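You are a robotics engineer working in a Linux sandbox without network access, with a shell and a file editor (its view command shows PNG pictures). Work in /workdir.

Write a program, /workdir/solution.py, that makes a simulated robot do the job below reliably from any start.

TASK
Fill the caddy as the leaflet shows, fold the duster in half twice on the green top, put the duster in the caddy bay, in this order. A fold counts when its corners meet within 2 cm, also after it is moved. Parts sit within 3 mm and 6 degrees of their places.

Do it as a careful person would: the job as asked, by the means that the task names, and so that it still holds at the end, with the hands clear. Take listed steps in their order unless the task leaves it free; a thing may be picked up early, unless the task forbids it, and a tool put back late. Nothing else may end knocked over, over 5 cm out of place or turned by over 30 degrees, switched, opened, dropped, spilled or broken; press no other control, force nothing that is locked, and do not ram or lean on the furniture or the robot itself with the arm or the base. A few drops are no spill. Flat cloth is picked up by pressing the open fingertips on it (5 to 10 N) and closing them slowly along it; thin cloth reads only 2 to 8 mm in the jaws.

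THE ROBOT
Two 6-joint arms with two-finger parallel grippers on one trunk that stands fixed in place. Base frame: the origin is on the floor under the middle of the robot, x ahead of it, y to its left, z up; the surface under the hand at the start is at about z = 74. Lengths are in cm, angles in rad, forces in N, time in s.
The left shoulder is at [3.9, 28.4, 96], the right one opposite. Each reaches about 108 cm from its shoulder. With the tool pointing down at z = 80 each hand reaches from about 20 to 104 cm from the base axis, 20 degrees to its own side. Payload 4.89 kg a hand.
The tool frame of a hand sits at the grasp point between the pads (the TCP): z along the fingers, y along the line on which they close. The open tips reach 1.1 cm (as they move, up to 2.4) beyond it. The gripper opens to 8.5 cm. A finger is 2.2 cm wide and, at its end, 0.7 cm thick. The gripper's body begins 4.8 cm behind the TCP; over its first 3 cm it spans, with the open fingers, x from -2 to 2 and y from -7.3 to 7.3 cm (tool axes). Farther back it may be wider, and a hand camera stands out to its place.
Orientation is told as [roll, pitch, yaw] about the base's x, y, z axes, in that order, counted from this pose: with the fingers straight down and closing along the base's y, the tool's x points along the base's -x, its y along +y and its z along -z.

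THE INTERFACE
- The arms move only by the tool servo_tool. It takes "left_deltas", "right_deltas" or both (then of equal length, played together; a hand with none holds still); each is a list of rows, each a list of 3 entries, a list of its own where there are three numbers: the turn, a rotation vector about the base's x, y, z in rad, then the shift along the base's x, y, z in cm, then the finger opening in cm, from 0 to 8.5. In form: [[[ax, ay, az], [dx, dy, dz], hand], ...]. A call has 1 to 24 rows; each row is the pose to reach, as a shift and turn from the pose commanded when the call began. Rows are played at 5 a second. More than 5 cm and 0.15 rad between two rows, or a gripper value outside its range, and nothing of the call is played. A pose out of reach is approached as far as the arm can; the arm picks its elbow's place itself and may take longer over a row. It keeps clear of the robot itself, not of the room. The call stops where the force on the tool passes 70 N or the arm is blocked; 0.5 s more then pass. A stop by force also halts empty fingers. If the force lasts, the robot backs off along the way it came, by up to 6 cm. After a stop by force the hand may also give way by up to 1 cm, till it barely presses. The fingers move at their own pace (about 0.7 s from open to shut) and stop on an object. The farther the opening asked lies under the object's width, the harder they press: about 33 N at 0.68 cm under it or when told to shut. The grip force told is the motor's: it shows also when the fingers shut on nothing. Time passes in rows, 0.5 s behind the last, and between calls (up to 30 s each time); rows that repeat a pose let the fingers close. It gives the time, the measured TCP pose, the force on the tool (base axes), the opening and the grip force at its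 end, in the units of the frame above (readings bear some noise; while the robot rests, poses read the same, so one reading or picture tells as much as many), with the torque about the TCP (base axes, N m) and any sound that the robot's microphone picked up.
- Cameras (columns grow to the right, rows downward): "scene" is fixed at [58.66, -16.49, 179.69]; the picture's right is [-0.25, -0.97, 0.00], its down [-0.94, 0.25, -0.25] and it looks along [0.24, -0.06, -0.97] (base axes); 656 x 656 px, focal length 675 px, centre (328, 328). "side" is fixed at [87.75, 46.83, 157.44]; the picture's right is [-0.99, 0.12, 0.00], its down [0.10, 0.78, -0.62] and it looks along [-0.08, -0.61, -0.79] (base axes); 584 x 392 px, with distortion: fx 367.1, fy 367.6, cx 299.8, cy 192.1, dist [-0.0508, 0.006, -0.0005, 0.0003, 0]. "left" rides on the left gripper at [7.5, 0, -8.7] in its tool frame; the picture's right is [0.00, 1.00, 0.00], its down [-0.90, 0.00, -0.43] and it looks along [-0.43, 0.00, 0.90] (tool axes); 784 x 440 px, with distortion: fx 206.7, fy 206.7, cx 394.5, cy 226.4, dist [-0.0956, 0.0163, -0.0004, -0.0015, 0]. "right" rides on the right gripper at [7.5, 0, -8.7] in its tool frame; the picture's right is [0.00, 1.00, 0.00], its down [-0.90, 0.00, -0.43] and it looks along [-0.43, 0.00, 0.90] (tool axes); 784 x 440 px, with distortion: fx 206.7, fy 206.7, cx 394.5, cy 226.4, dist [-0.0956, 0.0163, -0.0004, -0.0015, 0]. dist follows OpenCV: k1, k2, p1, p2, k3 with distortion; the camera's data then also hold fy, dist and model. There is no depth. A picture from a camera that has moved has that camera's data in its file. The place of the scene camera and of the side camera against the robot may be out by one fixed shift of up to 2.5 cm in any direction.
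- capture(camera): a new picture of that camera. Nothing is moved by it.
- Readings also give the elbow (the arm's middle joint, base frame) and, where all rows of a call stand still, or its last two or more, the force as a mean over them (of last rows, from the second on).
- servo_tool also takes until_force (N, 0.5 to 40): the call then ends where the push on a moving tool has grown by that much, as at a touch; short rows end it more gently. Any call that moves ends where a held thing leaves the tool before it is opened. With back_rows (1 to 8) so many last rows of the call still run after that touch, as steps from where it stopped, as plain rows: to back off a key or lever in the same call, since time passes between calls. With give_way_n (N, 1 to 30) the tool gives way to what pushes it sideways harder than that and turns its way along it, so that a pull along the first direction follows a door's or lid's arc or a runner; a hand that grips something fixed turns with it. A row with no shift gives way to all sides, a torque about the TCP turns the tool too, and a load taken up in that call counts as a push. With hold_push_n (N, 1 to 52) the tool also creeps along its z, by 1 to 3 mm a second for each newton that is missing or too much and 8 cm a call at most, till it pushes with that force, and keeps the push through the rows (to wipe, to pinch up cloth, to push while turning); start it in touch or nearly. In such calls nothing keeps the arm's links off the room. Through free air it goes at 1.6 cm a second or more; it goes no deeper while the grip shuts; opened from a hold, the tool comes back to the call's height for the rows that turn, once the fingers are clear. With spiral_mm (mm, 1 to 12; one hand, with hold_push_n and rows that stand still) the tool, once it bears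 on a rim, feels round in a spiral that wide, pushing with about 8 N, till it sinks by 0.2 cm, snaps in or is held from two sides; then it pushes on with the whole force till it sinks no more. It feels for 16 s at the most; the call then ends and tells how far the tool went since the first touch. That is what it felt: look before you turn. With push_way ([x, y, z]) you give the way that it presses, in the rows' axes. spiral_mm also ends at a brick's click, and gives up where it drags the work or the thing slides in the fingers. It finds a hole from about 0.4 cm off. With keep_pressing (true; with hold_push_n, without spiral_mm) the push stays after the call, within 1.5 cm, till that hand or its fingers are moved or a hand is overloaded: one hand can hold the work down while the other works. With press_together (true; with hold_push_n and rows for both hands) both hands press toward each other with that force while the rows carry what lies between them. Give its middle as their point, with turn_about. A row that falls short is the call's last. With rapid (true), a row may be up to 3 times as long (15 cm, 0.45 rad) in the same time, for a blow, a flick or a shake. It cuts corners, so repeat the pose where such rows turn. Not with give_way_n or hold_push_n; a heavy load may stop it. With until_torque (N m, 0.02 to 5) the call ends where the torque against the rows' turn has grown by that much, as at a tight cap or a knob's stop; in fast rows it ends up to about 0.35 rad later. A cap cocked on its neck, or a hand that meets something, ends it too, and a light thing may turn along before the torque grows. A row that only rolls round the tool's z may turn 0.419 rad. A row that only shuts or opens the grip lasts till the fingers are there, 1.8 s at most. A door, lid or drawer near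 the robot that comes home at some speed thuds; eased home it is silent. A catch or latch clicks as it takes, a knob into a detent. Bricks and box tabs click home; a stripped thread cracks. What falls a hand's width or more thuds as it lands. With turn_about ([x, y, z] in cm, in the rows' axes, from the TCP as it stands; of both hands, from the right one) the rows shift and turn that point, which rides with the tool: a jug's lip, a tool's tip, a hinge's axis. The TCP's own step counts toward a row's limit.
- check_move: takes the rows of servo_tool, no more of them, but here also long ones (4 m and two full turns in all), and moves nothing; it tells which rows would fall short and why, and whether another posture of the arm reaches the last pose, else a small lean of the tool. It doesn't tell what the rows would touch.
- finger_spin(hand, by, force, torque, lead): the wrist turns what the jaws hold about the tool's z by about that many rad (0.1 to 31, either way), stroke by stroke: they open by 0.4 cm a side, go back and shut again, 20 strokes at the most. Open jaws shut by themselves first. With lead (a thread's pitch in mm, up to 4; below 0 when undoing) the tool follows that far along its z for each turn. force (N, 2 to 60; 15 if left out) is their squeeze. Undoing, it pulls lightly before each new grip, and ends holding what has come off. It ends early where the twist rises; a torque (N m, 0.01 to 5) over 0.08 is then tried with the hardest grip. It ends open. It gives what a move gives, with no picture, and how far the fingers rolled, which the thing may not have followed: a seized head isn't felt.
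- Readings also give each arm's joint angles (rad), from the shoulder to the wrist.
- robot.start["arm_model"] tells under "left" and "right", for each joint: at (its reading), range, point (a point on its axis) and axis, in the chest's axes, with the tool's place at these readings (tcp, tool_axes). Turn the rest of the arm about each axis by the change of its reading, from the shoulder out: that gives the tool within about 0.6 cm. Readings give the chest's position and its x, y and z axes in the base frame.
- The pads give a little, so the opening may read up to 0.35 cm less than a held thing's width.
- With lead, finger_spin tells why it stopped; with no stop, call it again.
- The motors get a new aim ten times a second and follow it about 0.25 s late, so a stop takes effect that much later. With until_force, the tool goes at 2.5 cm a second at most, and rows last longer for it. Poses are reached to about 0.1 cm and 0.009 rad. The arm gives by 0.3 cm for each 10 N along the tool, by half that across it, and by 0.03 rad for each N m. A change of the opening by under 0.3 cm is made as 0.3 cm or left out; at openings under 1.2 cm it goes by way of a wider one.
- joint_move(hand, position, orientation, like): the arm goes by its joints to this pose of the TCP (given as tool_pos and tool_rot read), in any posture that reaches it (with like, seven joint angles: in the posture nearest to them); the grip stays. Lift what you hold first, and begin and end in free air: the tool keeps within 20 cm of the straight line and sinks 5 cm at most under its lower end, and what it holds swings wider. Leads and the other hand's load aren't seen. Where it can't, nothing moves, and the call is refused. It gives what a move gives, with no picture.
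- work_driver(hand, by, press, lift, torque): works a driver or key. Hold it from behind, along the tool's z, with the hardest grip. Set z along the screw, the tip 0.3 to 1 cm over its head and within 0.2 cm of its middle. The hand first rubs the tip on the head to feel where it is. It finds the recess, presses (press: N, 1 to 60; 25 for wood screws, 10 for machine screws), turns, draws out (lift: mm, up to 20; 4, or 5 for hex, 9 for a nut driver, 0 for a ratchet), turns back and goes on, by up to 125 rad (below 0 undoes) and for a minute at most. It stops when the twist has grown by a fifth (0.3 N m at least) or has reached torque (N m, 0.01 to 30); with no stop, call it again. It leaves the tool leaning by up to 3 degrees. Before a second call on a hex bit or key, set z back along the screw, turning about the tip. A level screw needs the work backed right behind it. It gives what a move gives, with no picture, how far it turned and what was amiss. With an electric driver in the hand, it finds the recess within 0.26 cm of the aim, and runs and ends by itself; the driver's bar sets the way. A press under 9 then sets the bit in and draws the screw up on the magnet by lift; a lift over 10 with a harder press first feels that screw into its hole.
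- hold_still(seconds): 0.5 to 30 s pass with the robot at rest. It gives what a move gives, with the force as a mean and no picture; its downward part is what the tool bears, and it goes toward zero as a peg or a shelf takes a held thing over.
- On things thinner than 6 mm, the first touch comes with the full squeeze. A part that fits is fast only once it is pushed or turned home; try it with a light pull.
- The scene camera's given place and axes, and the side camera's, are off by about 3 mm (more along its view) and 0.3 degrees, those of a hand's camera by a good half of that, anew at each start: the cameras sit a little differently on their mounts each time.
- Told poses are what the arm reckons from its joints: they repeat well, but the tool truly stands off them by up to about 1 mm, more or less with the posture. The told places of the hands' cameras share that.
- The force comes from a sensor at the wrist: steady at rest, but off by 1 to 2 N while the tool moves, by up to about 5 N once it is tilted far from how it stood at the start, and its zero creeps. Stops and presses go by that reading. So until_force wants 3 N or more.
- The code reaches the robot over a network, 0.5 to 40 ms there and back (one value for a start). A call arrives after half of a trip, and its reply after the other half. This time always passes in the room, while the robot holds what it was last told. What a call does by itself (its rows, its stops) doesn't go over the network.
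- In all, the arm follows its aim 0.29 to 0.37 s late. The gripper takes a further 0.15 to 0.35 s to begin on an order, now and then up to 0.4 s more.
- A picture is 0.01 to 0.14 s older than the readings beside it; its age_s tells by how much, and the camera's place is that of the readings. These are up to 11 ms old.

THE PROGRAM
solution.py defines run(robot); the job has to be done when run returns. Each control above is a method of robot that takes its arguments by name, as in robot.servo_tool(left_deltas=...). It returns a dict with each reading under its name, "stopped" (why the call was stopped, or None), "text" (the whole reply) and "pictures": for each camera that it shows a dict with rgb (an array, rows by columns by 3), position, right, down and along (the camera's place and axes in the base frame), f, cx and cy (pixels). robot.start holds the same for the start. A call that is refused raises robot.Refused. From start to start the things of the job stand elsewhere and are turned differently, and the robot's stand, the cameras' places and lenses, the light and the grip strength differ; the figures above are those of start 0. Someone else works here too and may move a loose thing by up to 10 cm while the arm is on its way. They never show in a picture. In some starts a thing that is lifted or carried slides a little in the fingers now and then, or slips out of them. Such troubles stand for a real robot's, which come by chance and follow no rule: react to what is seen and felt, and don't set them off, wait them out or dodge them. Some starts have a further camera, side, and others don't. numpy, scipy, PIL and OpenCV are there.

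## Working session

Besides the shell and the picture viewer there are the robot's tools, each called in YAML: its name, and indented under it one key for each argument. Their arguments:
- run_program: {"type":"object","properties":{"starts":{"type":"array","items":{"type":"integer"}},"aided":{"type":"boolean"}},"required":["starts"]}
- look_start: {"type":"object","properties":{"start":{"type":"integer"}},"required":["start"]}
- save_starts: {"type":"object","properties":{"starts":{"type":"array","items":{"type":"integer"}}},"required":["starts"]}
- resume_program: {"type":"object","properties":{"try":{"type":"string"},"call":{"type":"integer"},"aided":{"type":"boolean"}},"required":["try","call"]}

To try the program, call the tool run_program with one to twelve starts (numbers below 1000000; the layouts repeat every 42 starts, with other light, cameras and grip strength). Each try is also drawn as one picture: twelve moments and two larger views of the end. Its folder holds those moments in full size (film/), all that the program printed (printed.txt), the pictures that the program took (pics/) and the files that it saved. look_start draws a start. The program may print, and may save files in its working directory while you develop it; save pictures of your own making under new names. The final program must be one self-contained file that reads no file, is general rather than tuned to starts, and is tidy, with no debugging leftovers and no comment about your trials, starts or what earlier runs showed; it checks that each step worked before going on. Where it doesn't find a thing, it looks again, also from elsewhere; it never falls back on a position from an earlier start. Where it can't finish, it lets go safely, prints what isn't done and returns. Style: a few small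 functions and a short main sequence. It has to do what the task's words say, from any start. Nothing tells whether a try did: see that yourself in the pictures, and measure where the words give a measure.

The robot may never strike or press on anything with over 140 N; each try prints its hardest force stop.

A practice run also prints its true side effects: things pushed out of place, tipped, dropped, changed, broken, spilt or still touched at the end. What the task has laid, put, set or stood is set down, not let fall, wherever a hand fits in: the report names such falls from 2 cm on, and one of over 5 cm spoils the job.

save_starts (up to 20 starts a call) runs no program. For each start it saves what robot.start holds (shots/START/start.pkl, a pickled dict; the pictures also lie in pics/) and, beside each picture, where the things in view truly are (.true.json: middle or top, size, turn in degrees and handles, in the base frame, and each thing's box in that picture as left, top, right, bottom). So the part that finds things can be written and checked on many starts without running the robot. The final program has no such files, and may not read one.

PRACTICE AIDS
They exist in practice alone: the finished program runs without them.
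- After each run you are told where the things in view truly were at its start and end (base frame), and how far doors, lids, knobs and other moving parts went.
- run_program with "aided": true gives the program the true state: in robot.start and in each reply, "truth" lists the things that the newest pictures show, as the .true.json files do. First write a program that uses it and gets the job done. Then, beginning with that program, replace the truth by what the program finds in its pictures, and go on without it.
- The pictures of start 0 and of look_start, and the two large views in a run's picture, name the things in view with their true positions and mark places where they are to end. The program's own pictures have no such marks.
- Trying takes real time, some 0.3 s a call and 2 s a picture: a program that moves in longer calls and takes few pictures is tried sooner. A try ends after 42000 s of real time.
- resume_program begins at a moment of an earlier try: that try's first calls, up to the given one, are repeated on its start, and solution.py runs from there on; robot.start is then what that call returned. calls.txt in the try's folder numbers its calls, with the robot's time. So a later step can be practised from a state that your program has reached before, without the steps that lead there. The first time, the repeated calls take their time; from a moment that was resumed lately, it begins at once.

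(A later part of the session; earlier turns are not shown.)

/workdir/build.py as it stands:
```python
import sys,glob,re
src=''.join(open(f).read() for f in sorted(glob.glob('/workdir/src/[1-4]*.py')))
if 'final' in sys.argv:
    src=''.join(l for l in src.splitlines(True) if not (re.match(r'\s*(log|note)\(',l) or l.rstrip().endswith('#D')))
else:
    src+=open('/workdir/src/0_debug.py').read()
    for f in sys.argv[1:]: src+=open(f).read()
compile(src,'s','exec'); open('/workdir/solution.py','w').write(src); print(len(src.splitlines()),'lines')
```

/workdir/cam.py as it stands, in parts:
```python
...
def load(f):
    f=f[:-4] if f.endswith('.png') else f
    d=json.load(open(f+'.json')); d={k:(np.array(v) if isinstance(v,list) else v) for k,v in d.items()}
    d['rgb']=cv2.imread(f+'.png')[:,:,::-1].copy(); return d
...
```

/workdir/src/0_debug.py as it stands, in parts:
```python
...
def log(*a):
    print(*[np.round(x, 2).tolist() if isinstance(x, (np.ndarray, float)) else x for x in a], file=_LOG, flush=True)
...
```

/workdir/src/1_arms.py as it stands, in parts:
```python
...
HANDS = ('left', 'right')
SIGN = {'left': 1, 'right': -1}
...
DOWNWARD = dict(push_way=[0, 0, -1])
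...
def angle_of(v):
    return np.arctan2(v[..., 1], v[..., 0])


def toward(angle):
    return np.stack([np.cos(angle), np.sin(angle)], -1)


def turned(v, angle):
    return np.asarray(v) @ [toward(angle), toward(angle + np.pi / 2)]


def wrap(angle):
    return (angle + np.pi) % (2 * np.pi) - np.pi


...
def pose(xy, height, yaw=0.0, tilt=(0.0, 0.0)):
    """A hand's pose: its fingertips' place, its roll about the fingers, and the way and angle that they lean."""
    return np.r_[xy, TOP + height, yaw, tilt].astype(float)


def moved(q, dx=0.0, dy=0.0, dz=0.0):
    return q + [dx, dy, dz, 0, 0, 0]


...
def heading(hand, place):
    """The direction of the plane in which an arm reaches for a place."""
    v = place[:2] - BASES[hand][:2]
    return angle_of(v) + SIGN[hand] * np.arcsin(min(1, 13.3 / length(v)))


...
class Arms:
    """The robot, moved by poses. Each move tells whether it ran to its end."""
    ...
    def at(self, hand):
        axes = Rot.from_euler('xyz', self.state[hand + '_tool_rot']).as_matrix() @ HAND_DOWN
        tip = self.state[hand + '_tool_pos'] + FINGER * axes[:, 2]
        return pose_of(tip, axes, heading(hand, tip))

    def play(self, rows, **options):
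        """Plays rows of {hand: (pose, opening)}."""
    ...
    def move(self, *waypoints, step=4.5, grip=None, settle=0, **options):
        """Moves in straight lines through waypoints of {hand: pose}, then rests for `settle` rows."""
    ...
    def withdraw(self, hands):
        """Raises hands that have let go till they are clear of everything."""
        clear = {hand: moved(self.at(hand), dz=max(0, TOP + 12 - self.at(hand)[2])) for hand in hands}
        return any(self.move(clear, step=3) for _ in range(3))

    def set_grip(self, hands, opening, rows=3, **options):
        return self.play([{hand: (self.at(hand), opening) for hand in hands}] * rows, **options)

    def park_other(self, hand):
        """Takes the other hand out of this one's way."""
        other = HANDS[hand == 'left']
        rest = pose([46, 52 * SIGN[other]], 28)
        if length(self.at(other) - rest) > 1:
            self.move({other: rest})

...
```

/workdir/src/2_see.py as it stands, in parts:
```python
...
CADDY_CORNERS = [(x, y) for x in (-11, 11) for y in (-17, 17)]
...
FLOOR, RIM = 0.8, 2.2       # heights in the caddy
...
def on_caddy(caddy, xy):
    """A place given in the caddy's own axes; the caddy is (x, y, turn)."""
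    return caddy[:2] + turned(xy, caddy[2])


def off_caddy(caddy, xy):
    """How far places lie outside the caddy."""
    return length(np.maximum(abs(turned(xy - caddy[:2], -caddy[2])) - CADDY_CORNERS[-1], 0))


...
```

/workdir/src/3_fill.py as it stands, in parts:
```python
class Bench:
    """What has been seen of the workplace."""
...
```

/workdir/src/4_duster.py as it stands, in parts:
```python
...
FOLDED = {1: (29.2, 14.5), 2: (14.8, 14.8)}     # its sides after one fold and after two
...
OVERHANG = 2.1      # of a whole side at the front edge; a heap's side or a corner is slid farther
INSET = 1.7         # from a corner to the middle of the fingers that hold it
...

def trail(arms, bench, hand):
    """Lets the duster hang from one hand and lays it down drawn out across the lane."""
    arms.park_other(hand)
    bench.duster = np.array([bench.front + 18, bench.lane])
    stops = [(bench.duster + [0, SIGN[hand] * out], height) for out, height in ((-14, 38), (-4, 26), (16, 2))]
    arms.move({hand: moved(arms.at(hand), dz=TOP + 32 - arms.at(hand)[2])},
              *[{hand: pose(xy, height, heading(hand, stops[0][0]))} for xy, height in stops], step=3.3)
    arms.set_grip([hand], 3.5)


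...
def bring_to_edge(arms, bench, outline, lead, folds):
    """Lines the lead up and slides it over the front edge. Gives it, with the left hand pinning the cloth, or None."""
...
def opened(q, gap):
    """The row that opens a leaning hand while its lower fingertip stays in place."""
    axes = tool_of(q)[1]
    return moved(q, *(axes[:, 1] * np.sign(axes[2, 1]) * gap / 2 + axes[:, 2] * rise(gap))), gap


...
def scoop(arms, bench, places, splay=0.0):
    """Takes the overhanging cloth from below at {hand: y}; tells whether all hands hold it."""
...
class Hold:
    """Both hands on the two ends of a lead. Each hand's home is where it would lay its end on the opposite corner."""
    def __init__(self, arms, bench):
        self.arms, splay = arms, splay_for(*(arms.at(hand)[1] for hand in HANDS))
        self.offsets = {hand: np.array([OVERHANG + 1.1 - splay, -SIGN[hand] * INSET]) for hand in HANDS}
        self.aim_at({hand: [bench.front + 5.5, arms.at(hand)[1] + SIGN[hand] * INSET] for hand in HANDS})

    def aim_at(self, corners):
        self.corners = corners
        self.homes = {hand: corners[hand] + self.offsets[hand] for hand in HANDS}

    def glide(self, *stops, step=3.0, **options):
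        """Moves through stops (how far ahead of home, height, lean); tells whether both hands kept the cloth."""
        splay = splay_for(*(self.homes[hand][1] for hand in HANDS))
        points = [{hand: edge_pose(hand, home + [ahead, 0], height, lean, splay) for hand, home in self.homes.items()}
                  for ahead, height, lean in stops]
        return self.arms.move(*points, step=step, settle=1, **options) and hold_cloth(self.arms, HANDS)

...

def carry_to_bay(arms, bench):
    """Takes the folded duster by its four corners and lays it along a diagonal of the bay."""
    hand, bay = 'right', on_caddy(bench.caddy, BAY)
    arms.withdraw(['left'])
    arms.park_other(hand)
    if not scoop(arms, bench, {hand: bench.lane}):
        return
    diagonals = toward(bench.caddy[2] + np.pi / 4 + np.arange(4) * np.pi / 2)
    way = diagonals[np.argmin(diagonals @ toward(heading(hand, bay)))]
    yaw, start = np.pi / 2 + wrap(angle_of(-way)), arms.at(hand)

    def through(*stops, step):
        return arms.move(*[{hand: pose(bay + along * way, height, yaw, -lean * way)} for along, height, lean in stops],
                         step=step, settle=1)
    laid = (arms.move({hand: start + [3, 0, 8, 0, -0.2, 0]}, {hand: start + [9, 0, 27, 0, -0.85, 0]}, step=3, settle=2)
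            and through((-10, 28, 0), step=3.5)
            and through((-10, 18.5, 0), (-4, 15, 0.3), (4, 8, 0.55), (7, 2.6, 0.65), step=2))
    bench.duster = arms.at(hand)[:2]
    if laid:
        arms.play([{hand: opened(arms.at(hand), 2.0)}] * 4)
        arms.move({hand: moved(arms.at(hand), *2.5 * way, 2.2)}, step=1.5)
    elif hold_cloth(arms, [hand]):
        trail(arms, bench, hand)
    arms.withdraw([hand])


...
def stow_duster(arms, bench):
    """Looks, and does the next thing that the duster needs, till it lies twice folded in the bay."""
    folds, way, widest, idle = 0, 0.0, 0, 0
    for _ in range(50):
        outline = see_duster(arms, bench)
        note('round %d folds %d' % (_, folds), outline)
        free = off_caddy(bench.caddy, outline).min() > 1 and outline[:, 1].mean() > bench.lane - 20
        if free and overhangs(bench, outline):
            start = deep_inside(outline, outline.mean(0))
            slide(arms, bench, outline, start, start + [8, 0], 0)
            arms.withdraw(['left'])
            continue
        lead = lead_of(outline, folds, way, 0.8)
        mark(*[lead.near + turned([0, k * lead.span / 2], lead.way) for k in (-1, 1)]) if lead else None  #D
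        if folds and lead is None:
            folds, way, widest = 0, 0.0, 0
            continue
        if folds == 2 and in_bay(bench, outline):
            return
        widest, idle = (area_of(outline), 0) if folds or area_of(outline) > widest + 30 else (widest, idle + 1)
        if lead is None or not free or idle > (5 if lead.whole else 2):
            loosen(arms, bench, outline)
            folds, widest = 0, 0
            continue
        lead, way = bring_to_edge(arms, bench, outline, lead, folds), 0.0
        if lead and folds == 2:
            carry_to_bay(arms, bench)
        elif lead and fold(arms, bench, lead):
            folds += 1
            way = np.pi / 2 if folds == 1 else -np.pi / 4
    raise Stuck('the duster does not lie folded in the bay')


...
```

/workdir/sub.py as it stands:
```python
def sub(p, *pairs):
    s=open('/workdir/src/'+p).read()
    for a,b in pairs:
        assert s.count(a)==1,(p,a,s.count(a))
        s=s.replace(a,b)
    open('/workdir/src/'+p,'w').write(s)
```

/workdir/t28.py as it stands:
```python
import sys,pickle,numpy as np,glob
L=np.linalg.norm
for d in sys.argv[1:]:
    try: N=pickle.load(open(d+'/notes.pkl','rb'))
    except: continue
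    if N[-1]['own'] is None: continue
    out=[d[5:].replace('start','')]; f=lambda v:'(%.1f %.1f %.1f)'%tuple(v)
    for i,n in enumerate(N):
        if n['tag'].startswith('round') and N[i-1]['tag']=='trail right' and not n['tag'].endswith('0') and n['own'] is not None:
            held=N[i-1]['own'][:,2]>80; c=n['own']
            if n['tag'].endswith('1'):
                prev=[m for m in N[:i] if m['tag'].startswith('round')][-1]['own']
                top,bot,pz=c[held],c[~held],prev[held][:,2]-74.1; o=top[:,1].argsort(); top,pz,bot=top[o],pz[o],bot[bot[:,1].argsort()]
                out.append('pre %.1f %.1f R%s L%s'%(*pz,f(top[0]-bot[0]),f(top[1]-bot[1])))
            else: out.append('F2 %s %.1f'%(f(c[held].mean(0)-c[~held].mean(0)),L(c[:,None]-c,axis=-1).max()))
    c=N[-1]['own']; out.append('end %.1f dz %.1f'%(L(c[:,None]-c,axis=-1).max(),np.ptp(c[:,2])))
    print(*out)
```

```bash
cd /workdir && sed -n 1,62p src/2_see.py; python - <<'E'
import json,glob
ys=[]
for f in sorted(glob.glob('shots/*/pics/*scene*.true.json')+glob.glob('shots/*/*scene*.true.json')):
    d=json.load(open(f)); d=d if isinstance(d,list) else d.get('things',d)
    ys+=[round(t['yaw']) for t in d if t['name']=='caddy']
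print(ys)
E
```

```text
# ---------------------------------------------------------------- seeing

# Brightness, red over green and blue over green (logarithms, less the green top's), and how far the ratios stray.
COLOURS = {
    'cyan': (-0.3, -1.0, 0.46, 0.25), 'magenta': (-0.2, 1.25, 0.7, 0.17), 'yellow': (-0.05, 0.34, -1.1, 0.2),
    'black': (-0.9, 0.15, 0.14, 0.08), 'grey': (-0.1, 0.13, 0.12, 0.05), 'white': (0.2, 0.19, 0.09, 0.05),
    'green': (-0.7, -0.58, -0.3, 0.15), 'brown': (-0.8, 0.53, -0.11, 0.07), 'purple': (-0.7, 0.43, 0.7, 0.12),
    'red': (-0.5, 1.2, 0.06, 0.14), 'orange': (-0.3, 0.76, -0.34, 0.11), 'wood': (-0.1, 0.44, -0.16, 0.07),
    'steel': (-0.6, 0.0, 0.0, 0.08)}
LAYER = {colour: k + 1 for k, colour in enumerate(COLOURS)}
CLEAR_ROWS = 248    # the fingers hide the rest of a hand camera's picture
CIRCLE = toward(np.linspace(0, 2 * np.pi, 24, endpoint=False))


class View:
    """A hand camera's picture, freed of distortion and sorted by colour."""

    def __init__(self, picture):
        self.lens = np.array([[picture['f'], 0, picture['cx']], [0, picture['fy'], picture['cy']], [0, 0, 1]])
        self.place = picture['position']
        self.axes = np.array([picture['right'], picture['down'], picture['along']])
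        rgb = cv2.undistort(picture['rgb'], self.lens, np.asarray(picture['dist']))[:CLEAR_ROWS]
        light = np.log(cv2.GaussianBlur(rgb.astype(np.float32), (0, 0), 0.7) + 12)
        shade = light @ np.float32([[1 / 3, 1, 0], [1 / 3, -1, -1], [1 / 3, 0, 1]])
        greenish = (shade[..., 1] < -0.12) & (shade[..., 2] < 0.03)
        self.shade = shade - np.median(shade[greenish] if greenish.any() else shade[0], 0)
        self.likeness = np.float32([np.zeros(rgb.shape[:2])] + [self.like(colour) for colour in COLOURS])
        self.likeness[LAYER['wood']] = self.like_any(['wood', 'orange'])    # the duster may cover it
        mirrored_top = np.minimum(self.like_any(['steel']), 0.2)
        self.likeness[LAYER['steel']] = np.maximum(mirrored_top, self.like_any(['grey', 'white']))

    def away_from(self, colour):
        *shade, stray = COLOURS[colour]
        return length((self.shade - np.float32(shade)) / np.float32([0.3, stray, stray]))

    def like(self, colour):
        """From -1 to 1: how much each pixel looks like a colour rather than like the top or anything else."""
        shade, weights = np.float32(COLOURS[colour][:3]), np.float32([0.15, 1, 1])
        share = self.shade @ (weights ** 2 * shade) / np.sum((weights * shade) ** 2)
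        limit = np.minimum(3, self.away_from('wood')) if colour == 'brown' else 3
        return np.clip(np.minimum(limit - self.away_from(colour), 4 * share - 2), -1, 1)

    def like_any(self, colours):
        return self.likeness[[LAYER[colour] for colour in colours]].max(0)

    def remounted(self, error):
        """The view with its camera shifted and turned in its own axes."""
        view = copy(self)
        view.place = self.place + error[:3] @ self.axes
        view.axes = Rot.from_rotvec(error[3:]).as_matrix() @ self.axes
        return view

    def pixels(self, points):
        seen = (points - self.place) @ self.axes.T @ self.lens.T
        return seen[..., :2] / np.maximum(seen[..., 2:], 1.0)

    def shows(self, points):
        """Whether all the points are well inside the picture."""
        pixels = self.pixels(points)
        return np.all((pixels > 4) & (pixels < np.subtract(self.shade.shape[1::-1], 5)))

[-86, -105, -167, -165, -74, -71, 172, -179, -100, 107, -175, -93, -86, -19, -158, -156, 178, -104, -85, -171]
```

```bash
cd /workdir && grep -n -A26 "^BAY\|^FLOOR" src/2_see.py | cut -c1-150 | head -44; grep -n -A22 "def duster" src/2_see.py
```

```text
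152:BAY, BAY_SIDE = (0, 6.1), 20.2
153:FLOOR, RIM = 0.8, 2.2       # heights in the caddy
154-
155-
156-def tall(part):
157-    return part.bands[-1][0]
158-
159-
160-def middle(part, spot):
161-    return spot.foot + spot.axis * tall(part) / 2
162-
163-
164-def stands(spot):
165-    return spot.axis[2] > 0.96
166-
167-
168-def on_its_head(spot):
169-    return spot.axis[2] < -0.9
170-
171-
172-def on_caddy(caddy, xy):
173-    """A place given in the caddy's own axes; the caddy is (x, y, turn)."""
174-    return caddy[:2] + turned(xy, caddy[2])
175-
176-
177-def off_caddy(caddy, xy):
178-    """How far places lie outside the caddy."""
179-    return length(np.maximum(abs(turned(xy - caddy[:2], -caddy[2])) - CADDY_CORNERS[-1], 0))
85:    def duster(self, height=0.2):
86-        redder_than_wood = 6 * (self.shade[..., 1] - 0.57)
87-        return self.outline(np.minimum(self.likeness[LAYER['orange']], redder_than_wood), height)
88-
89-    def ignore(self, ring):
90-        """Makes the pixels between two rows of points count for no colour and against none."""
91-        mask = np.zeros(self.shade.shape[:2], np.uint8)
92-        cv2.fillPoly(mask, np.int32(self.pixels(ring) * 16), 1, cv2.LINE_8, 4)
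93-        self.likeness[:, mask > 0] = 0
94-
95-    def match(self, pieces):
96-        """Paints convex pieces, (points, colour), over the picture; gives their summed likeness and their area."""
97-        drawn = [(self.pixels(points), colour) for points, colour in pieces]
98-        extent = np.vstack([uv for uv, _ in drawn])
99-        (u0, v0), (u1, v1) = np.clip([extent.min(0), extent.max(0) + 2], 0, self.shade.shape[1::-1]).astype(int)
100-        layers = np.zeros((1, v1 - v0, u1 - u0), np.uint8)
101-        if not layers.size:
102-            return np.zeros(2)
103-        for uv, colour in drawn:
104-            cv2.fillConvexPoly(layers[0], cv2.convexHull(np.int32((uv - [u0, v0]) * 16)), LAYER[colour], cv2.LINE_8, 4)
105-        return np.array([np.take_along_axis(self.likeness[:, v0:v1, u0:u1], layers, 0).sum(), np.count_nonzero(layers)])
106-
107-
```

```bash
cd /workdir && python - <<'E'
from sub import sub
sub('4_duster.py',
("np.array([OVERHANG + 1.1 - splay, -SIGN[hand] * INSET])","np.array([OVERHANG + (0.35 if splay else 1), -SIGN[hand] * INSET])"),
('''def carry_to_bay(arms, bench):
    """Takes the folded duster by its four corners and lays it along a diagonal of the bay."""
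''','''def smooth_corner(arms, bench, corner, inward, folds):
    """Strokes an open corner of the folded duster outward and presses it, so that no layer stays turned up."""
    hand = 'left' if corner[1] > bench.lane - 22 else 'right'
    ground, yaw = (0 if off_caddy(bench.caddy, corner) else FLOOR), heading(hand, corner)
    yaw += wrap(2 * (bench.caddy[2] + np.pi / 2 - yaw)) / 2     # the hand's flat side faces the caddy's parts

    def through(*stops):
        return [{hand: pose(corner + inside * toward(inward), ground + height, yaw)} for inside, height in stops]
    skim = 0.5 + 0.3 * folds
    arms.park_other(hand)
    if arms.move(*through((4.8, 14), (4.8, 4)), step=3, grip=0, settle=1):
        arms.move(*through((4.8, skim), (0.9, skim), (0.9, 0)), step=0.45, until_force=4)
        arms.set_grip([hand], 0, 8, hold_push_n=8, **DOWNWARD)
    arms.withdraw([hand])


def smooth_corners(arms, bench, lead, folds):
    first = lead.near + turned([0, lead.span / 2], lead.way)
    for along, turn in [(0, 0)] if folds == 2 else [(0, -np.pi / 4), (FOLDED[1][0], -3 * np.pi / 4)]:
        smooth_corner(arms, bench, first + along * toward(lead.way), lead.way + turn, folds)


def carry_to_bay(arms, bench):
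    """Takes the folded duster by its four corners and lays it in the bay. Gives the direction from them into it."""
'''),
('''    if not scoop(arms, bench, {hand: bench.lane}):
        return
''','''    if not scoop(arms, bench, {hand: bench.lane}):
        return 0.0
'''),
('''        trail(arms, bench, hand)
    arms.withdraw([hand])


def in_bay''','''        trail(arms, bench, hand)
    arms.withdraw([hand])
    return angle_of(-way)


def in_bay'''),
('''    folds, way, widest, idle = 0, 0.0, 0, 0
    for _ in range(50):''','''    folds, way, widest, idle, smoothed = 0, 0.0, 0, 0, False
    for _ in range(56):'''),
('''        if folds == 2 and in_bay(bench, outline):
''','''        if folds and not smoothed:
            smooth_corners(arms, bench, lead, folds)
            smoothed = True
            continue
        if folds == 2 and in_bay(bench, outline):
'''),
('''        lead, way = bring_to_edge(arms, bench, outline, lead, folds), 0.0
        if lead and folds == 2:
            carry_to_bay(arms, bench)''','''        lead, way, smoothed = bring_to_edge(arms, bench, outline, lead, folds), 0.0, False
        if lead and folds == 2:
            way = carry_to_bay(arms, bench)'''))
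E
cat > x8.py <<'E'

def run(robot):
    arms, bench = Arms(robot), Bench()
    t = {t['name']: t for t in robot.capture(camera='scene')['truth']}
    bench.front = t['green top']['top'][0] - 36 if 'top' in t['green top'] else t['green top']['centre'][0] - 36
    bench.caddy = np.r_[t['caddy']['centre'][:2], np.radians(t['caddy']['yaw'])]
    bench.duster = np.array(t['duster']['centre'][:2])
    bench.lane = max(2, on_caddy(bench.caddy, CADDY_CORNERS)[:, 1].max() + 24)
    log('FILLED', bench.front)
    stow_duster(arms, bench)
    log('DONE')
E
cat > t29.py <<'E'
import sys,pickle,numpy as np
L=np.linalg.norm
for d in sys.argv[1:]:
    N=pickle.load(open(d+'/notes.pkl','rb')); out=[d[5:].replace('start','')]; n0=0
    for n in N:
        if not n['tag'].startswith('round') or n['own'] is None: continue
        c=n['own']; D=L(c[:,None]-c,axis=-1); f=n['tag'][-1]
        if f=='0': n0+=1; continue
        if n0: out.append('[%d flat]'%n0); n0=0
        if f=='1': out.append('1:'+','.join('%.1f'%x for x in np.sort(D[np.triu_indices(4,1)])[:2]))
        else: out.append('2:%.1f/z%.1f'%(D.max(),np.ptp(c[:,2])))
    print(*out,'[%d flat]'%n0 if n0 else '')
E
python build.py x8.py
```

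```text
1203 lines
```

resume_program:
  try: "048_start22"
  call: 286
  aided: true

```text
start 22: the program ran to its end; ended at 812 s after 118 calls; force stops 0; side effects: none; picture: runs/053_start22/film.png
truly, at the start (base frame, cm): caddy middle [81.8, -41.0, 75.1], turned -170.0 degrees; cyan ink pot middle [76.4, -12.2, 76.1], turned 160.0 degrees; magenta ink pot middle [69.6, -10.9, 76.1], turned -107.0 degrees; yellow ink pot middle [59.3, -13.3, 76.1], turned 28.0 degrees; black ink pot middle [82.6, 5.7, 76.1], turned 52.0 degrees; stand magnifier middle [80.0, -4.6, 76.4], turned 121.0 degrees; dropper bottle middle [61.9, -34.5, 77.5], turned -95.0 degrees; small dabber middle [62.0, -24.5, 76.6], turned -37.0 degrees; round proof stamp middle [90.5, 15.4, 76.5], turned -19.0 degrees; marking crayon middle [93.2, 4.1, 76.3], turned 51.0 degrees; duster middle [70.2, 23.3, 76.6], its own corners [[73.0, 26.0, 74.3], [78.9, 20.2, 76.4], [61.9, 21.2, 74.1], [64.2, 31.4, 74.1]], 20% lying open; green top top [87.0, -10.0, 74.0], turned -90.0 degrees; caddy bay top [82.8, -47.0, 74.8], turned -170.0 degrees
truly, at the end (base frame, cm): caddy middle [81.8, -41.0, 75.1], turned -171.0 degrees; cyan ink pot middle [88.3, -32.7, 76.9], turned 123.0 degrees; magenta ink pot middle [83.2, -33.5, 76.9], turned -150.0 degrees; yellow ink pot middle [78.1, -34.4, 76.9], turned -19.0 degrees; black ink pot middle [72.9, -35.2, 76.9], turned 7.0 degrees; stand magnifier middle [87.7, -26.4, 77.2], turned 150.0 degrees; dropper bottle middle [82.9, -27.2, 78.3], turned -58.0 degrees; small dabber middle [79.2, -27.8, 77.4], turned -42.0 degrees; round proof stamp middle [71.2, -29.1, 77.3], turned -66.0 degrees; marking crayon middle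 [75.7, -28.3, 77.1], turned 31.0 degrees; duster middle [82.3, -46.1, 75.4], its own corners [[74.0, -41.0, 75.4], [73.9, -41.4, 75.3], [73.9, -41.0, 75.2], [74.6, -40.7, 75.4]], 26% lying open; green top top [87.0, -10.0, 74.0], turned -90.0 degrees; caddy bay top [82.8, -47.0, 74.8], turned -171.0 degrees; proof paper carton middle [114.0, -58.0, 76.5], turned -93.0 degrees; leaflet middle [107.4, -16.4, 87.3], turned -90.0 degrees
```

```bash
cd /workdir && python t29.py runs/053_start22; python build.py; cp -r src old/src_054
```

```text
053_22 [1 flat] 1:0.2,0.3 1:0.2,0.5 2:0.6/z0.5 2:0.6/z0.5 2:1.0/z0.3 2:1.0/z0.2 
1192 lines
```

run_program:
  starts: [23,12,6,14,4,9,22,15]
  aided: true

```text
start 23: the program ran to its end; ended at 2286 s after 1077 calls; force stops 0; side effects: none; picture: runs/054_start23/film.png
truly, at the start (base frame, cm): caddy middle [82.9, -63.6, 75.1], turned -74.0 degrees; cyan ink pot middle [97.7, -6.3, 76.1], turned 170.0 degrees; magenta ink pot middle [95.2, -37.7, 76.1], turned -138.0 degrees; yellow ink pot middle [87.0, -30.1, 76.1], turned -88.0 degrees; black ink pot middle [93.6, -31.5, 76.1], turned -120.0 degrees; stand magnifier middle [85.9, -5.7, 76.4], turned 4.0 degrees; dropper bottle middle [78.7, -28.9, 77.5], turned -78.0 degrees; small dabber middle [88.4, -44.7, 76.6], turned -38.0 degrees; round proof stamp middle [76.8, -14.7, 76.5], turned 30.0 degrees; marking crayon middle [83.1, -24.6, 76.3], turned -57.0 degrees; duster middle [80.5, 10.4, 76.3], its own corners [[83.7, 12.3, 74.1], [85.7, 2.7, 76.7], [81.3, 15.6, 77.2], [83.3, 21.9, 74.2]], 21% lying open; green top top [97.0, -20.0, 74.0], turned -90.0 degrees; caddy bay top [88.8, -61.9, 74.8], turned -74.0 degrees
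truly, at the end (base frame, cm): caddy middle [83.2, -63.4, 75.1], turned -74.0 degrees; cyan ink pot middle [74.2, -58.0, 76.9], turned 117.0 degrees; magenta ink pot middle [75.6, -62.9, 76.9], turned -153.0 degrees; yellow ink pot middle [77.0, -67.9, 76.9], turned -122.0 degrees; black ink pot middle [78.6, -72.9, 76.9], turned -151.0 degrees; stand magnifier middle [68.0, -59.3, 77.2], turned -38.0 degrees; dropper bottle middle [69.3, -63.9, 78.3], turned -167.0 degrees; small dabber middle [70.4, -67.6, 77.4], turned -89.0 degrees; round proof stamp middle [72.5, -75.3, 77.3], turned -15.0 degrees; marking crayon middle [71.3, -70.9, 77.1], turned -139.0 degrees; duster middle [87.8, -60.5, 75.2], its own corners [[79.9, -55.7, 75.0], [79.1, -56.0, 75.0], [79.2, -55.8, 75.3], [80.1, -55.2, 74.9]], 27% lying open; green top top [97.0, -20.0, 74.0], turned -90.0 degrees; caddy bay top [89.1, -61.7, 74.8], turned -74.0 degrees

start 12: the program ran to its end; ended at 756 s after 396 calls; force stops 0; side effects: none; picture: runs/054_start12/film.png
truly, at the start (base frame, cm): caddy middle [82.5, -47.4, 75.1], turned -74.0 degrees; cyan ink pot middle [82.2, -17.5, 76.1], turned 127.0 degrees; magenta ink pot middle [82.4, -1.6, 76.1], turned -17.0 degrees; yellow ink pot middle [78.3, -25.2, 76.1], turned 168.0 degrees; black ink pot middle [95.9, -21.3, 76.1], turned -110.0 degrees; stand magnifier middle [89.2, -13.8, 76.4], turned 166.0 degrees; dropper bottle middle [96.4, -9.7, 77.5], turned 46.0 degrees; small dabber middle [82.4, -9.1, 76.6], turned -123.0 degrees; round proof stamp middle [68.5, -21.7, 76.5], turned -82.0 degrees; marking crayon middle [89.7, -26.6, 76.3], turned 54.0 degrees; duster middle [77.7, 20.2, 76.2], its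 own corners [[82.3, 19.9, 74.1], [82.8, 11.3, 77.1], [75.6, 28.8, 74.1], [79.5, 28.3, 74.1]], 21% lying open; green top top [92.0, -15.0, 74.0], turned -90.0 degrees; caddy bay top [88.4, -45.8, 74.8], turned -74.0 degrees
truly, at the end (base frame, cm): caddy middle [82.5, -47.4, 75.1], turned -74.0 degrees; cyan ink pot middle [73.5, -41.8, 76.9], turned 172.0 degrees; magenta ink pot middle [74.9, -46.7, 76.9], turned -72.0 degrees; yellow ink pot middle [76.4, -51.8, 76.9], turned 132.0 degrees; black ink pot middle [77.7, -56.8, 76.9], turned -147.0 degrees; stand magnifier middle [67.4, -43.0, 77.2], turned 143.0 degrees; dropper bottle middle [68.7, -47.7, 78.3], turned -48.0 degrees; small dabber middle [69.6, -51.3, 77.4], turned 163.0 degrees; round proof stamp middle [71.8, -59.0, 77.3], turned -113.0 degrees; marking crayon middle [70.6, -54.7, 77.1], turned -25.0 degrees; duster middle [87.3, -45.2, 75.2], its own corners [[79.0, -40.5, 75.5], [78.8, -40.5, 75.2], [78.8, -40.3, 75.0], [79.3, -39.8, 74.9]], 27% lying open; green top top [92.0, -15.0, 74.0], turned -90.0 degrees; caddy bay top [88.4, -45.8, 74.8], turned -74.0 degrees

start 6: the program ran to its end; ended at 858 s after 424 calls; force stops 0; side effects: none; picture: runs/054_start6/film.png
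truly, at the start (base frame, cm): caddy middle [72.4, -32.6, 75.1], turned 178.0 degrees; cyan ink pot middle [84.9, 3.5, 76.1], turned -32.0 degrees; magenta ink pot middle [75.4, -8.6, 76.1], turned 79.0 degrees; yellow ink pot middle [61.7, 8.7, 76.1], turned -135.0 degrees; black ink pot middle [57.2, -2.5, 76.1], turned 173.0 degrees; stand magnifier middle [70.8, 2.4, 76.4], turned -96.0 degrees; dropper bottle middle [92.8, -16.3, 77.5], turned -34.0 degrees; small dabber middle [69.3, 13.7, 76.6], turned -75.0 degrees; round proof stamp middle [84.5, 11.2, 76.5], turned -95.0 degrees; marking crayon middle [88.4, -3.8, 76.3], turned -116.0 degrees; duster middle [69.0, 43.5, 75.9], its own corners [[72.8, 42.4, 74.1], [76.6, 39.2, 76.4], [66.3, 50.0, 74.1], [68.5, 53.0, 74.1]], 23% lying open; green top top [87.0, 10.0, 74.0], turned -90.0 degrees; caddy bay top [72.1, -38.7, 74.8], turned 178.0 degrees
truly, at the end (base frame, cm): caddy middle [72.4, -32.7, 75.1], turned 177.0 degrees; cyan ink pot middle [80.6, -25.9, 76.9], turned -97.0 degrees; magenta ink pot middle [75.3, -25.6, 76.9], turned -19.0 degrees; yellow ink pot middle [70.2, -25.4, 76.9], turned 149.0 degrees; black ink pot middle [65.0, -25.2, 76.9], turned 115.0 degrees; stand magnifier middle [81.3, -19.7, 77.2], turned -89.0 degrees; dropper bottle middle [76.5, -19.5, 78.3], turned -25.0 degrees; small dabber middle [72.8, -19.3, 77.4], turned -100.0 degrees; round proof stamp middle [64.6, -18.8, 77.3], turned -110.0 degrees; marking crayon middle [69.2, -19.1, 77.1], turned -125.0 degrees; duster middle [71.7, -38.0, 75.2], its own corners [[65.0, -31.1, 74.9], [64.9, -31.6, 75.0], [64.9, -30.9, 75.2], [65.3, -30.9, 75.4]], 27% lying open; green top top [87.0, 10.0, 74.0], turned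 -90.0 degrees; caddy bay top [72.2, -38.8, 74.8], turned 177.0 degrees

start 14: the program ran to its end; ended at 1340 s after 656 calls; force stops 0; side effects: none; picture: runs/054_start14/film.png
truly, at the start (base frame, cm): caddy middle [73.9, -58.4, 75.1], turned 172.0 degrees; cyan ink pot middle [79.6, -6.1, 76.1], turned -69.0 degrees; magenta ink pot middle [86.7, -10.9, 76.1], turned -175.0 degrees; yellow ink pot middle [81.1, -22.3, 76.1], turned 20.0 degrees; black ink pot middle [65.3, -26.4, 76.1], turned -126.0 degrees; stand magnifier middle [91.5, -25.1, 76.4], turned -91.0 degrees; dropper bottle middle [99.0, -31.0, 77.5], turned -132.0 degrees; small dabber middle [68.5, -20.2, 76.6], turned -60.0 degrees; round proof stamp middle [96.3, -6.1, 76.5], turned 162.0 degrees; marking crayon middle [86.9, -27.6, 76.3], turned 157.0 degrees; duster middle [71.3, 14.4, 75.8], its own corners [[75.1, 13.5, 74.1], [79.3, 8.6, 77.2], [69.4, 20.7, 75.5], [68.2, 22.4, 74.1]], 26% lying open; green top top [92.0, -20.0, 74.0], turned -90.0 degrees; caddy bay top [73.0, -64.5, 74.8], turned 172.0 degrees
truly, at the end (base frame, cm): caddy middle [73.9, -58.4, 75.1], turned 172.0 degrees; cyan ink pot middle [82.6, -52.3, 76.9], turned -132.0 degrees; magenta ink pot middle [77.5, -51.5, 76.9], turned 123.0 degrees; yellow ink pot middle [72.3, -50.9, 76.9], turned -38.0 degrees; black ink pot middle [67.2, -50.1, 76.9], turned -169.0 degrees; stand magnifier middle [84.1, -46.2, 77.2], turned -67.0 degrees; dropper bottle middle [79.2, -45.5, 78.3], turned -120.0 degrees; small dabber middle [75.5, -44.9, 77.4], turned -79.0 degrees; round proof stamp middle [67.5, -43.8, 77.3], turned 137.0 degrees; marking crayon middle [72.0, -44.5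, 77.1], turned 156.0 degrees; duster middle [72.9, -63.4, 75.2], its own corners [[66.9, -56.7, 75.1], [66.6, -56.6, 74.9], [66.5, -56.0, 75.6], [66.1, -55.9, 75.2]], 27% lying open; green top top [92.0, -20.0, 74.0], turned -90.0 degrees; caddy bay top [73.0, -64.4, 74.8], turned 172.0 degrees

start 4: the program ran to its end; ended at 853 s after 429 calls; force stops 0; side effects: none; picture: runs/054_start4/film.png
truly, at the start (base frame, cm): caddy middle [73.3, -44.6, 75.1], turned -158.0 degrees; cyan ink pot middle [79.0, -20.8, 76.1], turned 88.0 degrees; magenta ink pot middle [92.4, -12.2, 76.1], turned 27.0 degrees; yellow ink pot middle [78.0, -12.4, 76.1], turned -32.0 degrees; black ink pot middle [70.2, 3.8, 76.1], turned 62.0 degrees; stand magnifier middle [88.8, -6.0, 76.4], turned 177.0 degrees; dropper bottle middle [81.3, 0.8, 77.5], turned 0.0 degrees; small dabber middle [95.1, -28.2, 76.6], turned 127.0 degrees; round proof stamp middle [90.2, 10.0, 76.5], turned 169.0 degrees; marking crayon middle [83.9, -8.3, 76.3], turned -109.0 degrees; duster middle [67.3, 23.1, 76.0], its own corners [[70.8, 22.3, 74.1], [74.7, 17.7, 76.4], [61.0, 30.0, 74.1], [69.2, 33.3, 74.1]], 23% lying open; green top top [87.0, -5.0, 74.0], turned -90.0 degrees; caddy bay top [75.6, -50.2, 74.8], turned -158.0 degrees
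truly, at the end (base frame, cm): caddy middle [73.3, -44.7, 75.1], turned -159.0 degrees; cyan ink pot middle [77.9, -35.1, 76.9], turned 66.0 degrees; magenta ink pot middle [73.2, -37.1, 76.9], turned -2.0 degrees; yellow ink pot middle [68.3, -39.0, 76.9], turned -59.0 degrees; black ink pot middle [63.4, -40.8, 76.9], turned 28.0 degrees; stand magnifier middle [76.0, -29.2, 77.2], turned -143.0 degrees; dropper bottle middle [71.5, -31.0, 78.3], turned 22.0 degrees; small dabber middle [68.1, -32.4, 77.4], turned 138.0 degrees; round proof stamp middle [60.6, -35.3, 77.3], turned 126.0 degrees; marking crayon middle [64.8, -33.6, 77.1], turned -92.0 degrees; duster middle [74.5, -49.5, 75.2], its own corners [[65.7, -45.6, 75.3], [65.4, -45.8, 75.1], [65.6, -46.3, 75.0], [65.6, -45.9, 74.9]], 27% lying open; green top top [87.0, -5.0, 74.0], turned -90.0 degrees; caddy bay top [75.5, -50.4, 74.8], turned -159.0 degrees

start 9: the program ran to its end; ended at 763 s after 394 calls; force stops 0; side effects: none; picture: runs/054_start9/film.png
truly, at the start (base frame, cm): caddy middle [81.2, -39.1, 75.1], turned -171.0 degrees; cyan ink pot middle [101.9, -8.6, 76.1], turned 118.0 degrees; magenta ink pot middle [82.4, -9.5, 76.1], turned 2.0 degrees; yellow ink pot middle [64.0, -1.4, 76.1], turned 179.0 degrees; black ink pot middle [80.3, 10.3, 76.1], turned -120.0 degrees; stand magnifier middle [70.0, -10.4, 76.4], turned 23.0 degrees; dropper bottle middle [79.1, 2.4, 77.5], turned -103.0 degrees; small dabber middle [91.4, -1.2, 76.6], turned 110.0 degrees; round proof stamp middle [88.5, -14.0, 76.5], turned -24.0 degrees; marking crayon middle [83.3, -1.4, 76.3], turned 63.0 degrees; duster middle [86.6, 32.4, 76.4], its own corners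 [[89.0, 32.7, 74.4], [94.9, 28.4, 74.6], [78.5, 32.2, 74.1], [86.8, 43.0, 74.1]], 24% lying open; green top top [97.0, 0.0, 74.0], turned -90.0 degrees; caddy bay top [82.1, -45.2, 74.8], turned -171.0 degrees
truly, at the end (base frame, cm): caddy middle [81.2, -39.1, 75.1], turned -171.0 degrees; cyan ink pot middle [87.7, -30.7, 76.9], turned 75.0 degrees; magenta ink pot middle [82.6, -31.6, 76.9], turned -39.0 degrees; yellow ink pot middle [77.5, -32.4, 76.9], turned 126.0 degrees; black ink pot middle [72.4, -33.2, 76.9], turned -166.0 degrees; stand magnifier middle [87.3, -24.5, 77.2], turned 50.0 degrees; dropper bottle middle [82.5, -25.3, 78.3], turned -97.0 degrees; small dabber middle [78.7, -25.9, 77.4], turned 96.0 degrees; round proof stamp middle [70.8, -27.2, 77.3], turned -32.0 degrees; marking crayon middle [75.2, -26.5, 77.1], turned 61.0 degrees; duster middle [81.7, -44.3, 75.2], its own corners [[73.3, -39.2, 74.9], [74.5, -38.6, 75.7], [74.1, -38.5, 75.6], [73.4, -39.5, 75.3]], 27% lying open; green top top [97.0, 0.0, 74.0], turned -90.0 degrees; caddy bay top [82.1, -45.2, 74.8], turned -171.0 degrees

start 22: the program ran to its end; ended at 1060 s after 526 calls; force stops 0; side effects: none; picture: runs/054_start22/film.png
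truly, at the start (base frame, cm): caddy middle [81.8, -41.0, 75.1], turned -170.0 degrees; cyan ink pot middle [76.4, -12.2, 76.1], turned 160.0 degrees; magenta ink pot middle [69.6, -10.9, 76.1], turned -107.0 degrees; yellow ink pot middle [59.3, -13.3, 76.1], turned 28.0 degrees; black ink pot middle [82.6, 5.7, 76.1], turned 52.0 degrees; stand magnifier middle [80.0, -4.6, 76.4], turned 121.0 degrees; dropper bottle middle [61.9, -34.5, 77.5], turned -95.0 degrees; small dabber middle [62.0, -24.5, 76.6], turned -37.0 degrees; round proof stamp middle [90.5, 15.4, 76.5], turned -19.0 degrees; marking crayon middle [93.2, 4.1, 76.3], turned 51.0 degrees; duster middle [70.2, 23.3, 76.6], its own corners [[73.0, 26.0, 74.3], [78.9, 20.2, 76.4], [61.9, 21.2, 74.1], [64.2, 31.4, 74.1]], 20% lying open; green top top [87.0, -10.0, 74.0], turned -90.0 degrees; caddy bay top [82.8, -47.0, 74.8], turned -170.0 degrees
truly, at the end (base frame, cm): caddy middle [82.4, -41.6, 75.1], turned -170.0 degrees; cyan ink pot middle [88.8, -33.2, 76.9], turned 124.0 degrees; magenta ink pot middle [83.7, -34.2, 76.9], turned -151.0 degrees; yellow ink pot middle [78.7, -35.0, 76.9], turned -17.0 degrees; black ink pot middle [73.5, -35.9, 76.9], turned 8.0 degrees; stand magnifier middle [88.2, -27.0, 77.2], turned -129.0 degrees; dropper bottle middle [83.6, -27.8, 78.3], turned -51.0 degrees; small dabber middle [79.8, -28.4, 77.4], turned -43.0 degrees; round proof stamp middle [71.9, -29.8, 77.3], turned -63.0 degrees; marking crayon middle [76.3, -29.0, 77.1], turned 31.0 degrees; duster middle [82.8, -46.7, 75.2], its own corners [[74.5, -41.7, 74.9], [74.6, -41.9, 75.1], [74.4, -41.6, 75.2], [75.0, -41.3, 75.3]], 27% lying open; green top top [87.0, -10.0, 74.0], turned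 -90.0 degrees; caddy bay top [83.4, -47.6, 74.8], turned -170.0 degrees

start 15: the program ran to its end; ended at 1067 s after 538 calls; force stops 0; side effects: none; picture: runs/054_start15/film.png
truly, at the start (base frame, cm): caddy middle [71.2, -52.5, 75.1], turned -179.0 degrees; cyan ink pot middle [87.8, -38.6, 76.1], turned -78.0 degrees; magenta ink pot middle [76.5, -20.8, 76.1], turned 6.0 degrees; yellow ink pot middle [65.6, -24.2, 76.1], turned 0.0 degrees; black ink pot middle [56.5, -28.2, 76.1], turned -121.0 degrees; stand magnifier middle [86.7, -27.5, 76.4], turned 95.0 degrees; dropper bottle middle [71.4, -27.8, 77.5], turned 23.0 degrees; small dabber middle [85.9, -19.0, 76.6], turned -120.0 degrees; round proof stamp middle [93.4, -2.8, 76.5], turned -138.0 degrees; marking crayon middle [91.2, 11.6, 76.3], turned 73.0 degrees; duster middle [75.7, 19.8, 76.2], its own corners [[78.3, 18.7, 74.1], [80.4, 12.6, 74.1], [66.5, 22.4, 74.1], [76.4, 28.9, 74.4]], 23% lying open; green top top [87.0, -10.0, 74.0], turned -90.0 degrees; caddy bay top [71.3, -58.6, 74.8], turned -179.0 degrees
truly, at the end (base frame, cm): caddy middle [71.5, -52.7, 75.1], turned -179.0 degrees; cyan ink pot middle [79.2, -45.3, 76.9], turned -109.0 degrees; magenta ink pot middle [74.0, -45.5, 76.9], turned -39.0 degrees; yellow ink pot middle [68.8, -45.5, 76.9], turned -45.0 degrees; black ink pot middle [63.7, -45.5, 76.9], turned -151.0 degrees; stand magnifier middle [79.7, -39.1, 77.2], turned 130.0 degrees; dropper bottle middle [74.7, -39.2, 78.3], turned 44.0 degrees; small dabber middle [71.0, -39.2, 77.4], turned 65.0 degrees; round proof stamp middle [62.8, -39.3, 77.3], turned 179.0 degrees; marking crayon middle [67.4, -39.3, 77.1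], turned 40.0 degrees; duster middle [70.7, -57.9, 75.2], its own corners [[63.8, -51.1, 75.5], [63.4, -51.2, 75.4], [63.8, -51.4, 75.1], [63.7, -51.2, 74.9]], 27% lying open; green top top [87.0, -10.0, 74.0], turned -90.0 degrees; caddy bay top [71.5, -58.8, 74.8], turned -179.0 degrees
```

```bash
cd /workdir; ls runs | tail -9; python t29.py runs/054_*; grep -c . runs/054_start23/log.txt; grep -n "FILLED\|DONE" runs/054_*/log.txt | sed 's/runs.054_//;s/log.txt//' | tr '\n' ' '; cat runs/054_*/printed.txt | head
```

```text
053_start22
054_start12
054_start14
054_start15
054_start22
054_start23
054_start4
054_start6
054_start9
054_12 [4 flat] 1:0.6,0.9 1:0.6,0.7 2:1.2/z0.6 2:1.3/z0.6 2:0.9/z0.6 2:1.0/z0.6 
054_14 [2 flat] 1:0.5,2.1 [12 flat] 1:0.6,0.8 1:0.6,0.7 2:1.7/z0.7 2:1.7/z0.5 2:1.1/z0.8 2:1.1/z0.7 
054_15 [5 flat] 1:0.3,0.4 1:0.3,0.4 2:0.7/z0.5 2:0.7/z0.4 2:0.5/z0.5 2:0.6/z0.6 
054_22 [5 flat] 1:0.2,0.6 1:0.2,0.6 2:0.6/z0.4 2:0.6/z0.4 2:0.8/z0.4 2:0.8/z0.4 
054_23 [3 flat] 1:0.2,0.3 1:0.3,0.3 2:1.5/z0.2 [8 flat] 1:0.5,0.8 1:0.2,0.5 2:2.6/z0.2 [8 flat] 1:0.3,0.5 1:0.3,0.5 2:1.3/z0.4 2:1.3/z0.4 2:1.2/z0.5 2:1.3/z0.4 
054_4 [4 flat] 1:0.3,0.5 1:0.3,0.5 2:1.0/z0.4 2:1.0/z0.4 2:0.8/z0.4 2:0.8/z0.4 
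054_6 [3 flat] 1:0.2,0.4 1:0.2,0.4 2:0.9/z0.4 2:0.9/z0.3 2:0.9/z0.5 2:0.9/z0.5 
054_9 [2 flat] 1:0.2,0.7 1:0.2,0.5 2:1.2/z0.6 2:1.2/z0.6 2:1.6/z0.8 2:1.6/z0.8 
209
start12/:31:FILLED 329.0 start12/:72:DONE 707.0 start14/:36:FILLED 344.1 start14/:124:DONE 1291.0 start15/:47:FILLED 496.1 start15/:107:DONE 1015.5 start22/:44:FILLED 505.1 start22/:96:DONE 1008.7 start23/:39:FILLED 354.2 start23/:198:DONE 2235.6 start4/:35:FILLED 379.9 start4/:77:DONE 803.2 start6/:35:FILLED 366.3 start6/:78:DONE 805.5 start9/:31:FILLED 323.5 start9/:68:DONE 710.7 
```

```bash
cd /workdir && python t28.py runs/054_* | sed -E 's/pre [0-9.-]+ [0-9.-]+ //g'; grep -A1 -B9 "folds 2" runs/054_start23/log.txt | cut -c1-150 | head -24
```

```text
054_12 R(0.4 -0.5 0.1) L(0.3 -0.5 0.7) F2 (-0.5 -0.2 0.3) 1.2 end 1.0 dz 0.6
054_14 R(1.8 0.0 1.1) L(-0.1 0.1 0.5) R(-0.1 0.3 0.7) L(0.4 0.4 0.1) F2 (-1.1 1.1 0.3) 1.7 end 1.1 dz 0.7
054_15 R(-0.2 -0.2 0.2) L(0.0 0.4 0.2) F2 (-0.4 0.3 0.4) 0.7 end 0.6 dz 0.6
054_22 R(-0.1 0.2 0.1) L(0.0 0.3 0.5) F2 (-0.0 0.4 0.3) 0.6 end 0.8 dz 0.4
054_23 R(-0.1 0.3 0.1) L(0.1 0.2 0.1) F2 (0.9 0.6 0.1) 1.5 R(0.4 0.1 0.2) L(0.8 0.1 0.1) F2 (1.6 1.1 -0.2) 2.6 R(-0.4 0.2 0.1) L(0.0 0.2 0.2) F2 (-1.0 0.2 0.2) 1.3 end 1.3 dz 0.4
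054_4 R(-0.1 -0.2 0.2) L(0.0 0.2 0.5) F2 (-0.1 0.6 0.2) 1.0 end 0.8 dz 0.4
054_6 R(0.0 0.3 0.2) L(0.1 0.1 0.1) F2 (-0.1 0.8 0.2) 0.9 end 0.9 dz 0.5
054_9 R(0.1 -0.1 0.1) L(0.1 0.1 0.7) F2 (0.8 0.7 0.4) 1.2 end 1.6 dz 0.8
round 4 folds 1 k 65 t None [[67.8,16.2,74.1],[68.0,-13.4,74.1],[67.9,-13.1,74.2],[67.9,16.5,74.2]] 0.52
   rectangle [75.32, 1.49] 1.58 [29.07, 14.26] 0.34
   rectangle [79.67, 2.11] 0.02 [29.02, 14.31] 0.29
   slid [65.16, 1.78] 0.02 14.31 True
   scooped 0.28 0.28
trail left k 67 t None [[67.6,9.8,74.3],[76.5,9.3,87.8],[76.7,9.4,87.6],[67.5,9.8,74.2]] 0.27
   tips [67.57, 9.55, 1.59]
trail right k 68 t None [[67.6,9.8,74.3],[76.5,9.3,87.8],[76.7,9.4,87.6],[67.5,9.8,74.2]] 0.27
   tips [66.98, -4.92, 1.6]
round 5 folds 2 k 69 t None [[66.7,13.4,74.2],[67.9,14.1,74.3],[67.3,13.9,74.3],[66.6,13.3,74.1]] 0.25
   rectangle [71.95, 5.58] -1.71 [14.77, 13.83] 0.91
--
   rectangle [75.69, 2.38] 1.57 [29.12, 14.26] 0.36
   rectangle [79.78, 2.1] 0.03 [29.06, 14.27] 0.37
   slid [65.26, 1.66] 0.03 14.27 True
   stopped in row 3 (left hand): the held thing left the tool; the comman
   scooped 0.28 0.28
trail left k 97 t None [[68.1,10.4,74.2],[76.7,9.0,87.5],[76.7,9.3,87.1],[67.7,10.2,74.3]] 0.27
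   tips [67.91, 10.08, 1.64]
trail right k 98 t None [[68.1,10.4,74.2],[76.7,9.0,87.5],[76.7,9.3,87.2],[67.7,10.2,74.3]] 0.27
   tips [66.59, -4.34, 1.61]
round 16 folds 2 k 99 t None [[66.5,10.8,74.2],[67.6,11.6,74.1],[68.3,11.9,74.1],[66.1,10.5,74.3]] 0.25
   rectangle [73.44, 4.38] -1.49 [14.85, 14.04] 1.0
--
```

```bash
cd /workdir && grep capture runs/054_start23/calls.txt | sed -n '68p;98p'; cat > x9.py <<'E'

def run(robot):
    arms, bench = Arms(robot), Bench()
    bench.front = 61
    n = [0]

    def watch(tag):
        n[0] += 1
        r = robot.capture(camera='left')
        cv2.imwrite('w%02d.png' % n[0], r['pictures']['left']['rgb'][:, :, ::-1])
        log(tag, arms.at('left')[:3].round(1), arms.at('right')[:3].round(1), *[str(t['own_corners']).replace(' ', '') for t in r['truth'] if t['name'] == 'duster'], *[arms.state[h + '_wrist_force'][2] for h in HANDS])
    arms.grip = dict(left=0, right=0)
    hold = Hold(arms, bench)
    hold.aim_at(dict(left=np.array([67.57, 9.55]), right=np.array([66.98, -4.92])))

    def arc(angle, lean):
        return 12 * (1 + np.cos(angle)), 1 + 10.8 * np.sin(angle), lean
    watch('start')
    hold.glide(arc(2.4, 0.5), arc(2.75, 0.65), arc(np.pi, 0.75), step=2)
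    watch('home')
    arms.play([{hand: opened(arms.at(hand), 2.4) for hand in HANDS}] * 4)
    watch('open')
    for out, up in ((1.2, 0), (1.2, 0), (1.1, 0), (1, 4)):
        arms.move({hand: moved(arms.at(hand), 0, SIGN[hand] * out, up) for hand in HANDS}, step=1.21)
        watch('out')
E
python build.py x9.py
```

```text
325 660.0 s capture
661 1398.6 s capture
1217 lines
```

resume_program:
  try: "054_start23"
  call: 325
  aided: true

```text
start 23: the program ran to its end; ended at 668 s after 13 calls; force stops 0; side effects: proof cloth is still touched; picture: runs/055_start23/film.png
truly, at the start (base frame, cm): caddy middle [82.9, -63.6, 75.1], turned -74.0 degrees; cyan ink pot middle [97.7, -6.3, 76.1], turned 170.0 degrees; magenta ink pot middle [95.2, -37.7, 76.1], turned -138.0 degrees; yellow ink pot middle [87.0, -30.1, 76.1], turned -88.0 degrees; black ink pot middle [93.6, -31.5, 76.1], turned -120.0 degrees; stand magnifier middle [85.9, -5.7, 76.4], turned 4.0 degrees; dropper bottle middle [78.7, -28.9, 77.5], turned -78.0 degrees; small dabber middle [88.4, -44.7, 76.6], turned -38.0 degrees; round proof stamp middle [76.8, -14.7, 76.5], turned 30.0 degrees; marking crayon middle [83.1, -24.6, 76.3], turned -57.0 degrees; duster middle [80.5, 10.4, 76.3], its own corners [[83.7, 12.3, 74.1], [85.7, 2.7, 76.7], [81.3, 15.6, 77.2], [83.3, 21.9, 74.2]], 21% lying open; green top top [97.0, -20.0, 74.0], turned -90.0 degrees; caddy bay top [88.8, -61.9, 74.8], turned -74.0 degrees
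truly, at the end (base frame, cm): caddy middle [83.2, -63.4, 75.1], turned -74.0 degrees; cyan ink pot middle [74.2, -58.0, 76.9], turned 117.0 degrees; magenta ink pot middle [75.6, -62.9, 76.9], turned -153.0 degrees; yellow ink pot middle [77.0, -67.9, 76.9], turned -122.0 degrees; black ink pot middle [78.6, -72.9, 76.9], turned -151.0 degrees; stand magnifier middle [68.0, -59.3, 77.2], turned -38.0 degrees; dropper bottle middle [69.3, -63.9, 78.3], turned -167.0 degrees; small dabber middle [70.4, -67.6, 77.4], turned -89.0 degrees; round proof stamp middle [72.5, -75.3, 77.3], turned -15.0 degrees; marking crayon middle [71.3, -70.9, 77.1], turned -139.0 degrees; duster middle [72.0, 5.6, 74.9], its own corners [[66.7, 13.0, 74.4], [68.7, 11.8, 80.6], [68.8, 11.8, 80.8], [66.6, 13.0, 74.2]], 25% lying open; green top top [97.0, -20.0, 74.0], turned -90.0 degrees; caddy bay top [89.1, -61.7, 74.8], turned -74.0 degrees
```

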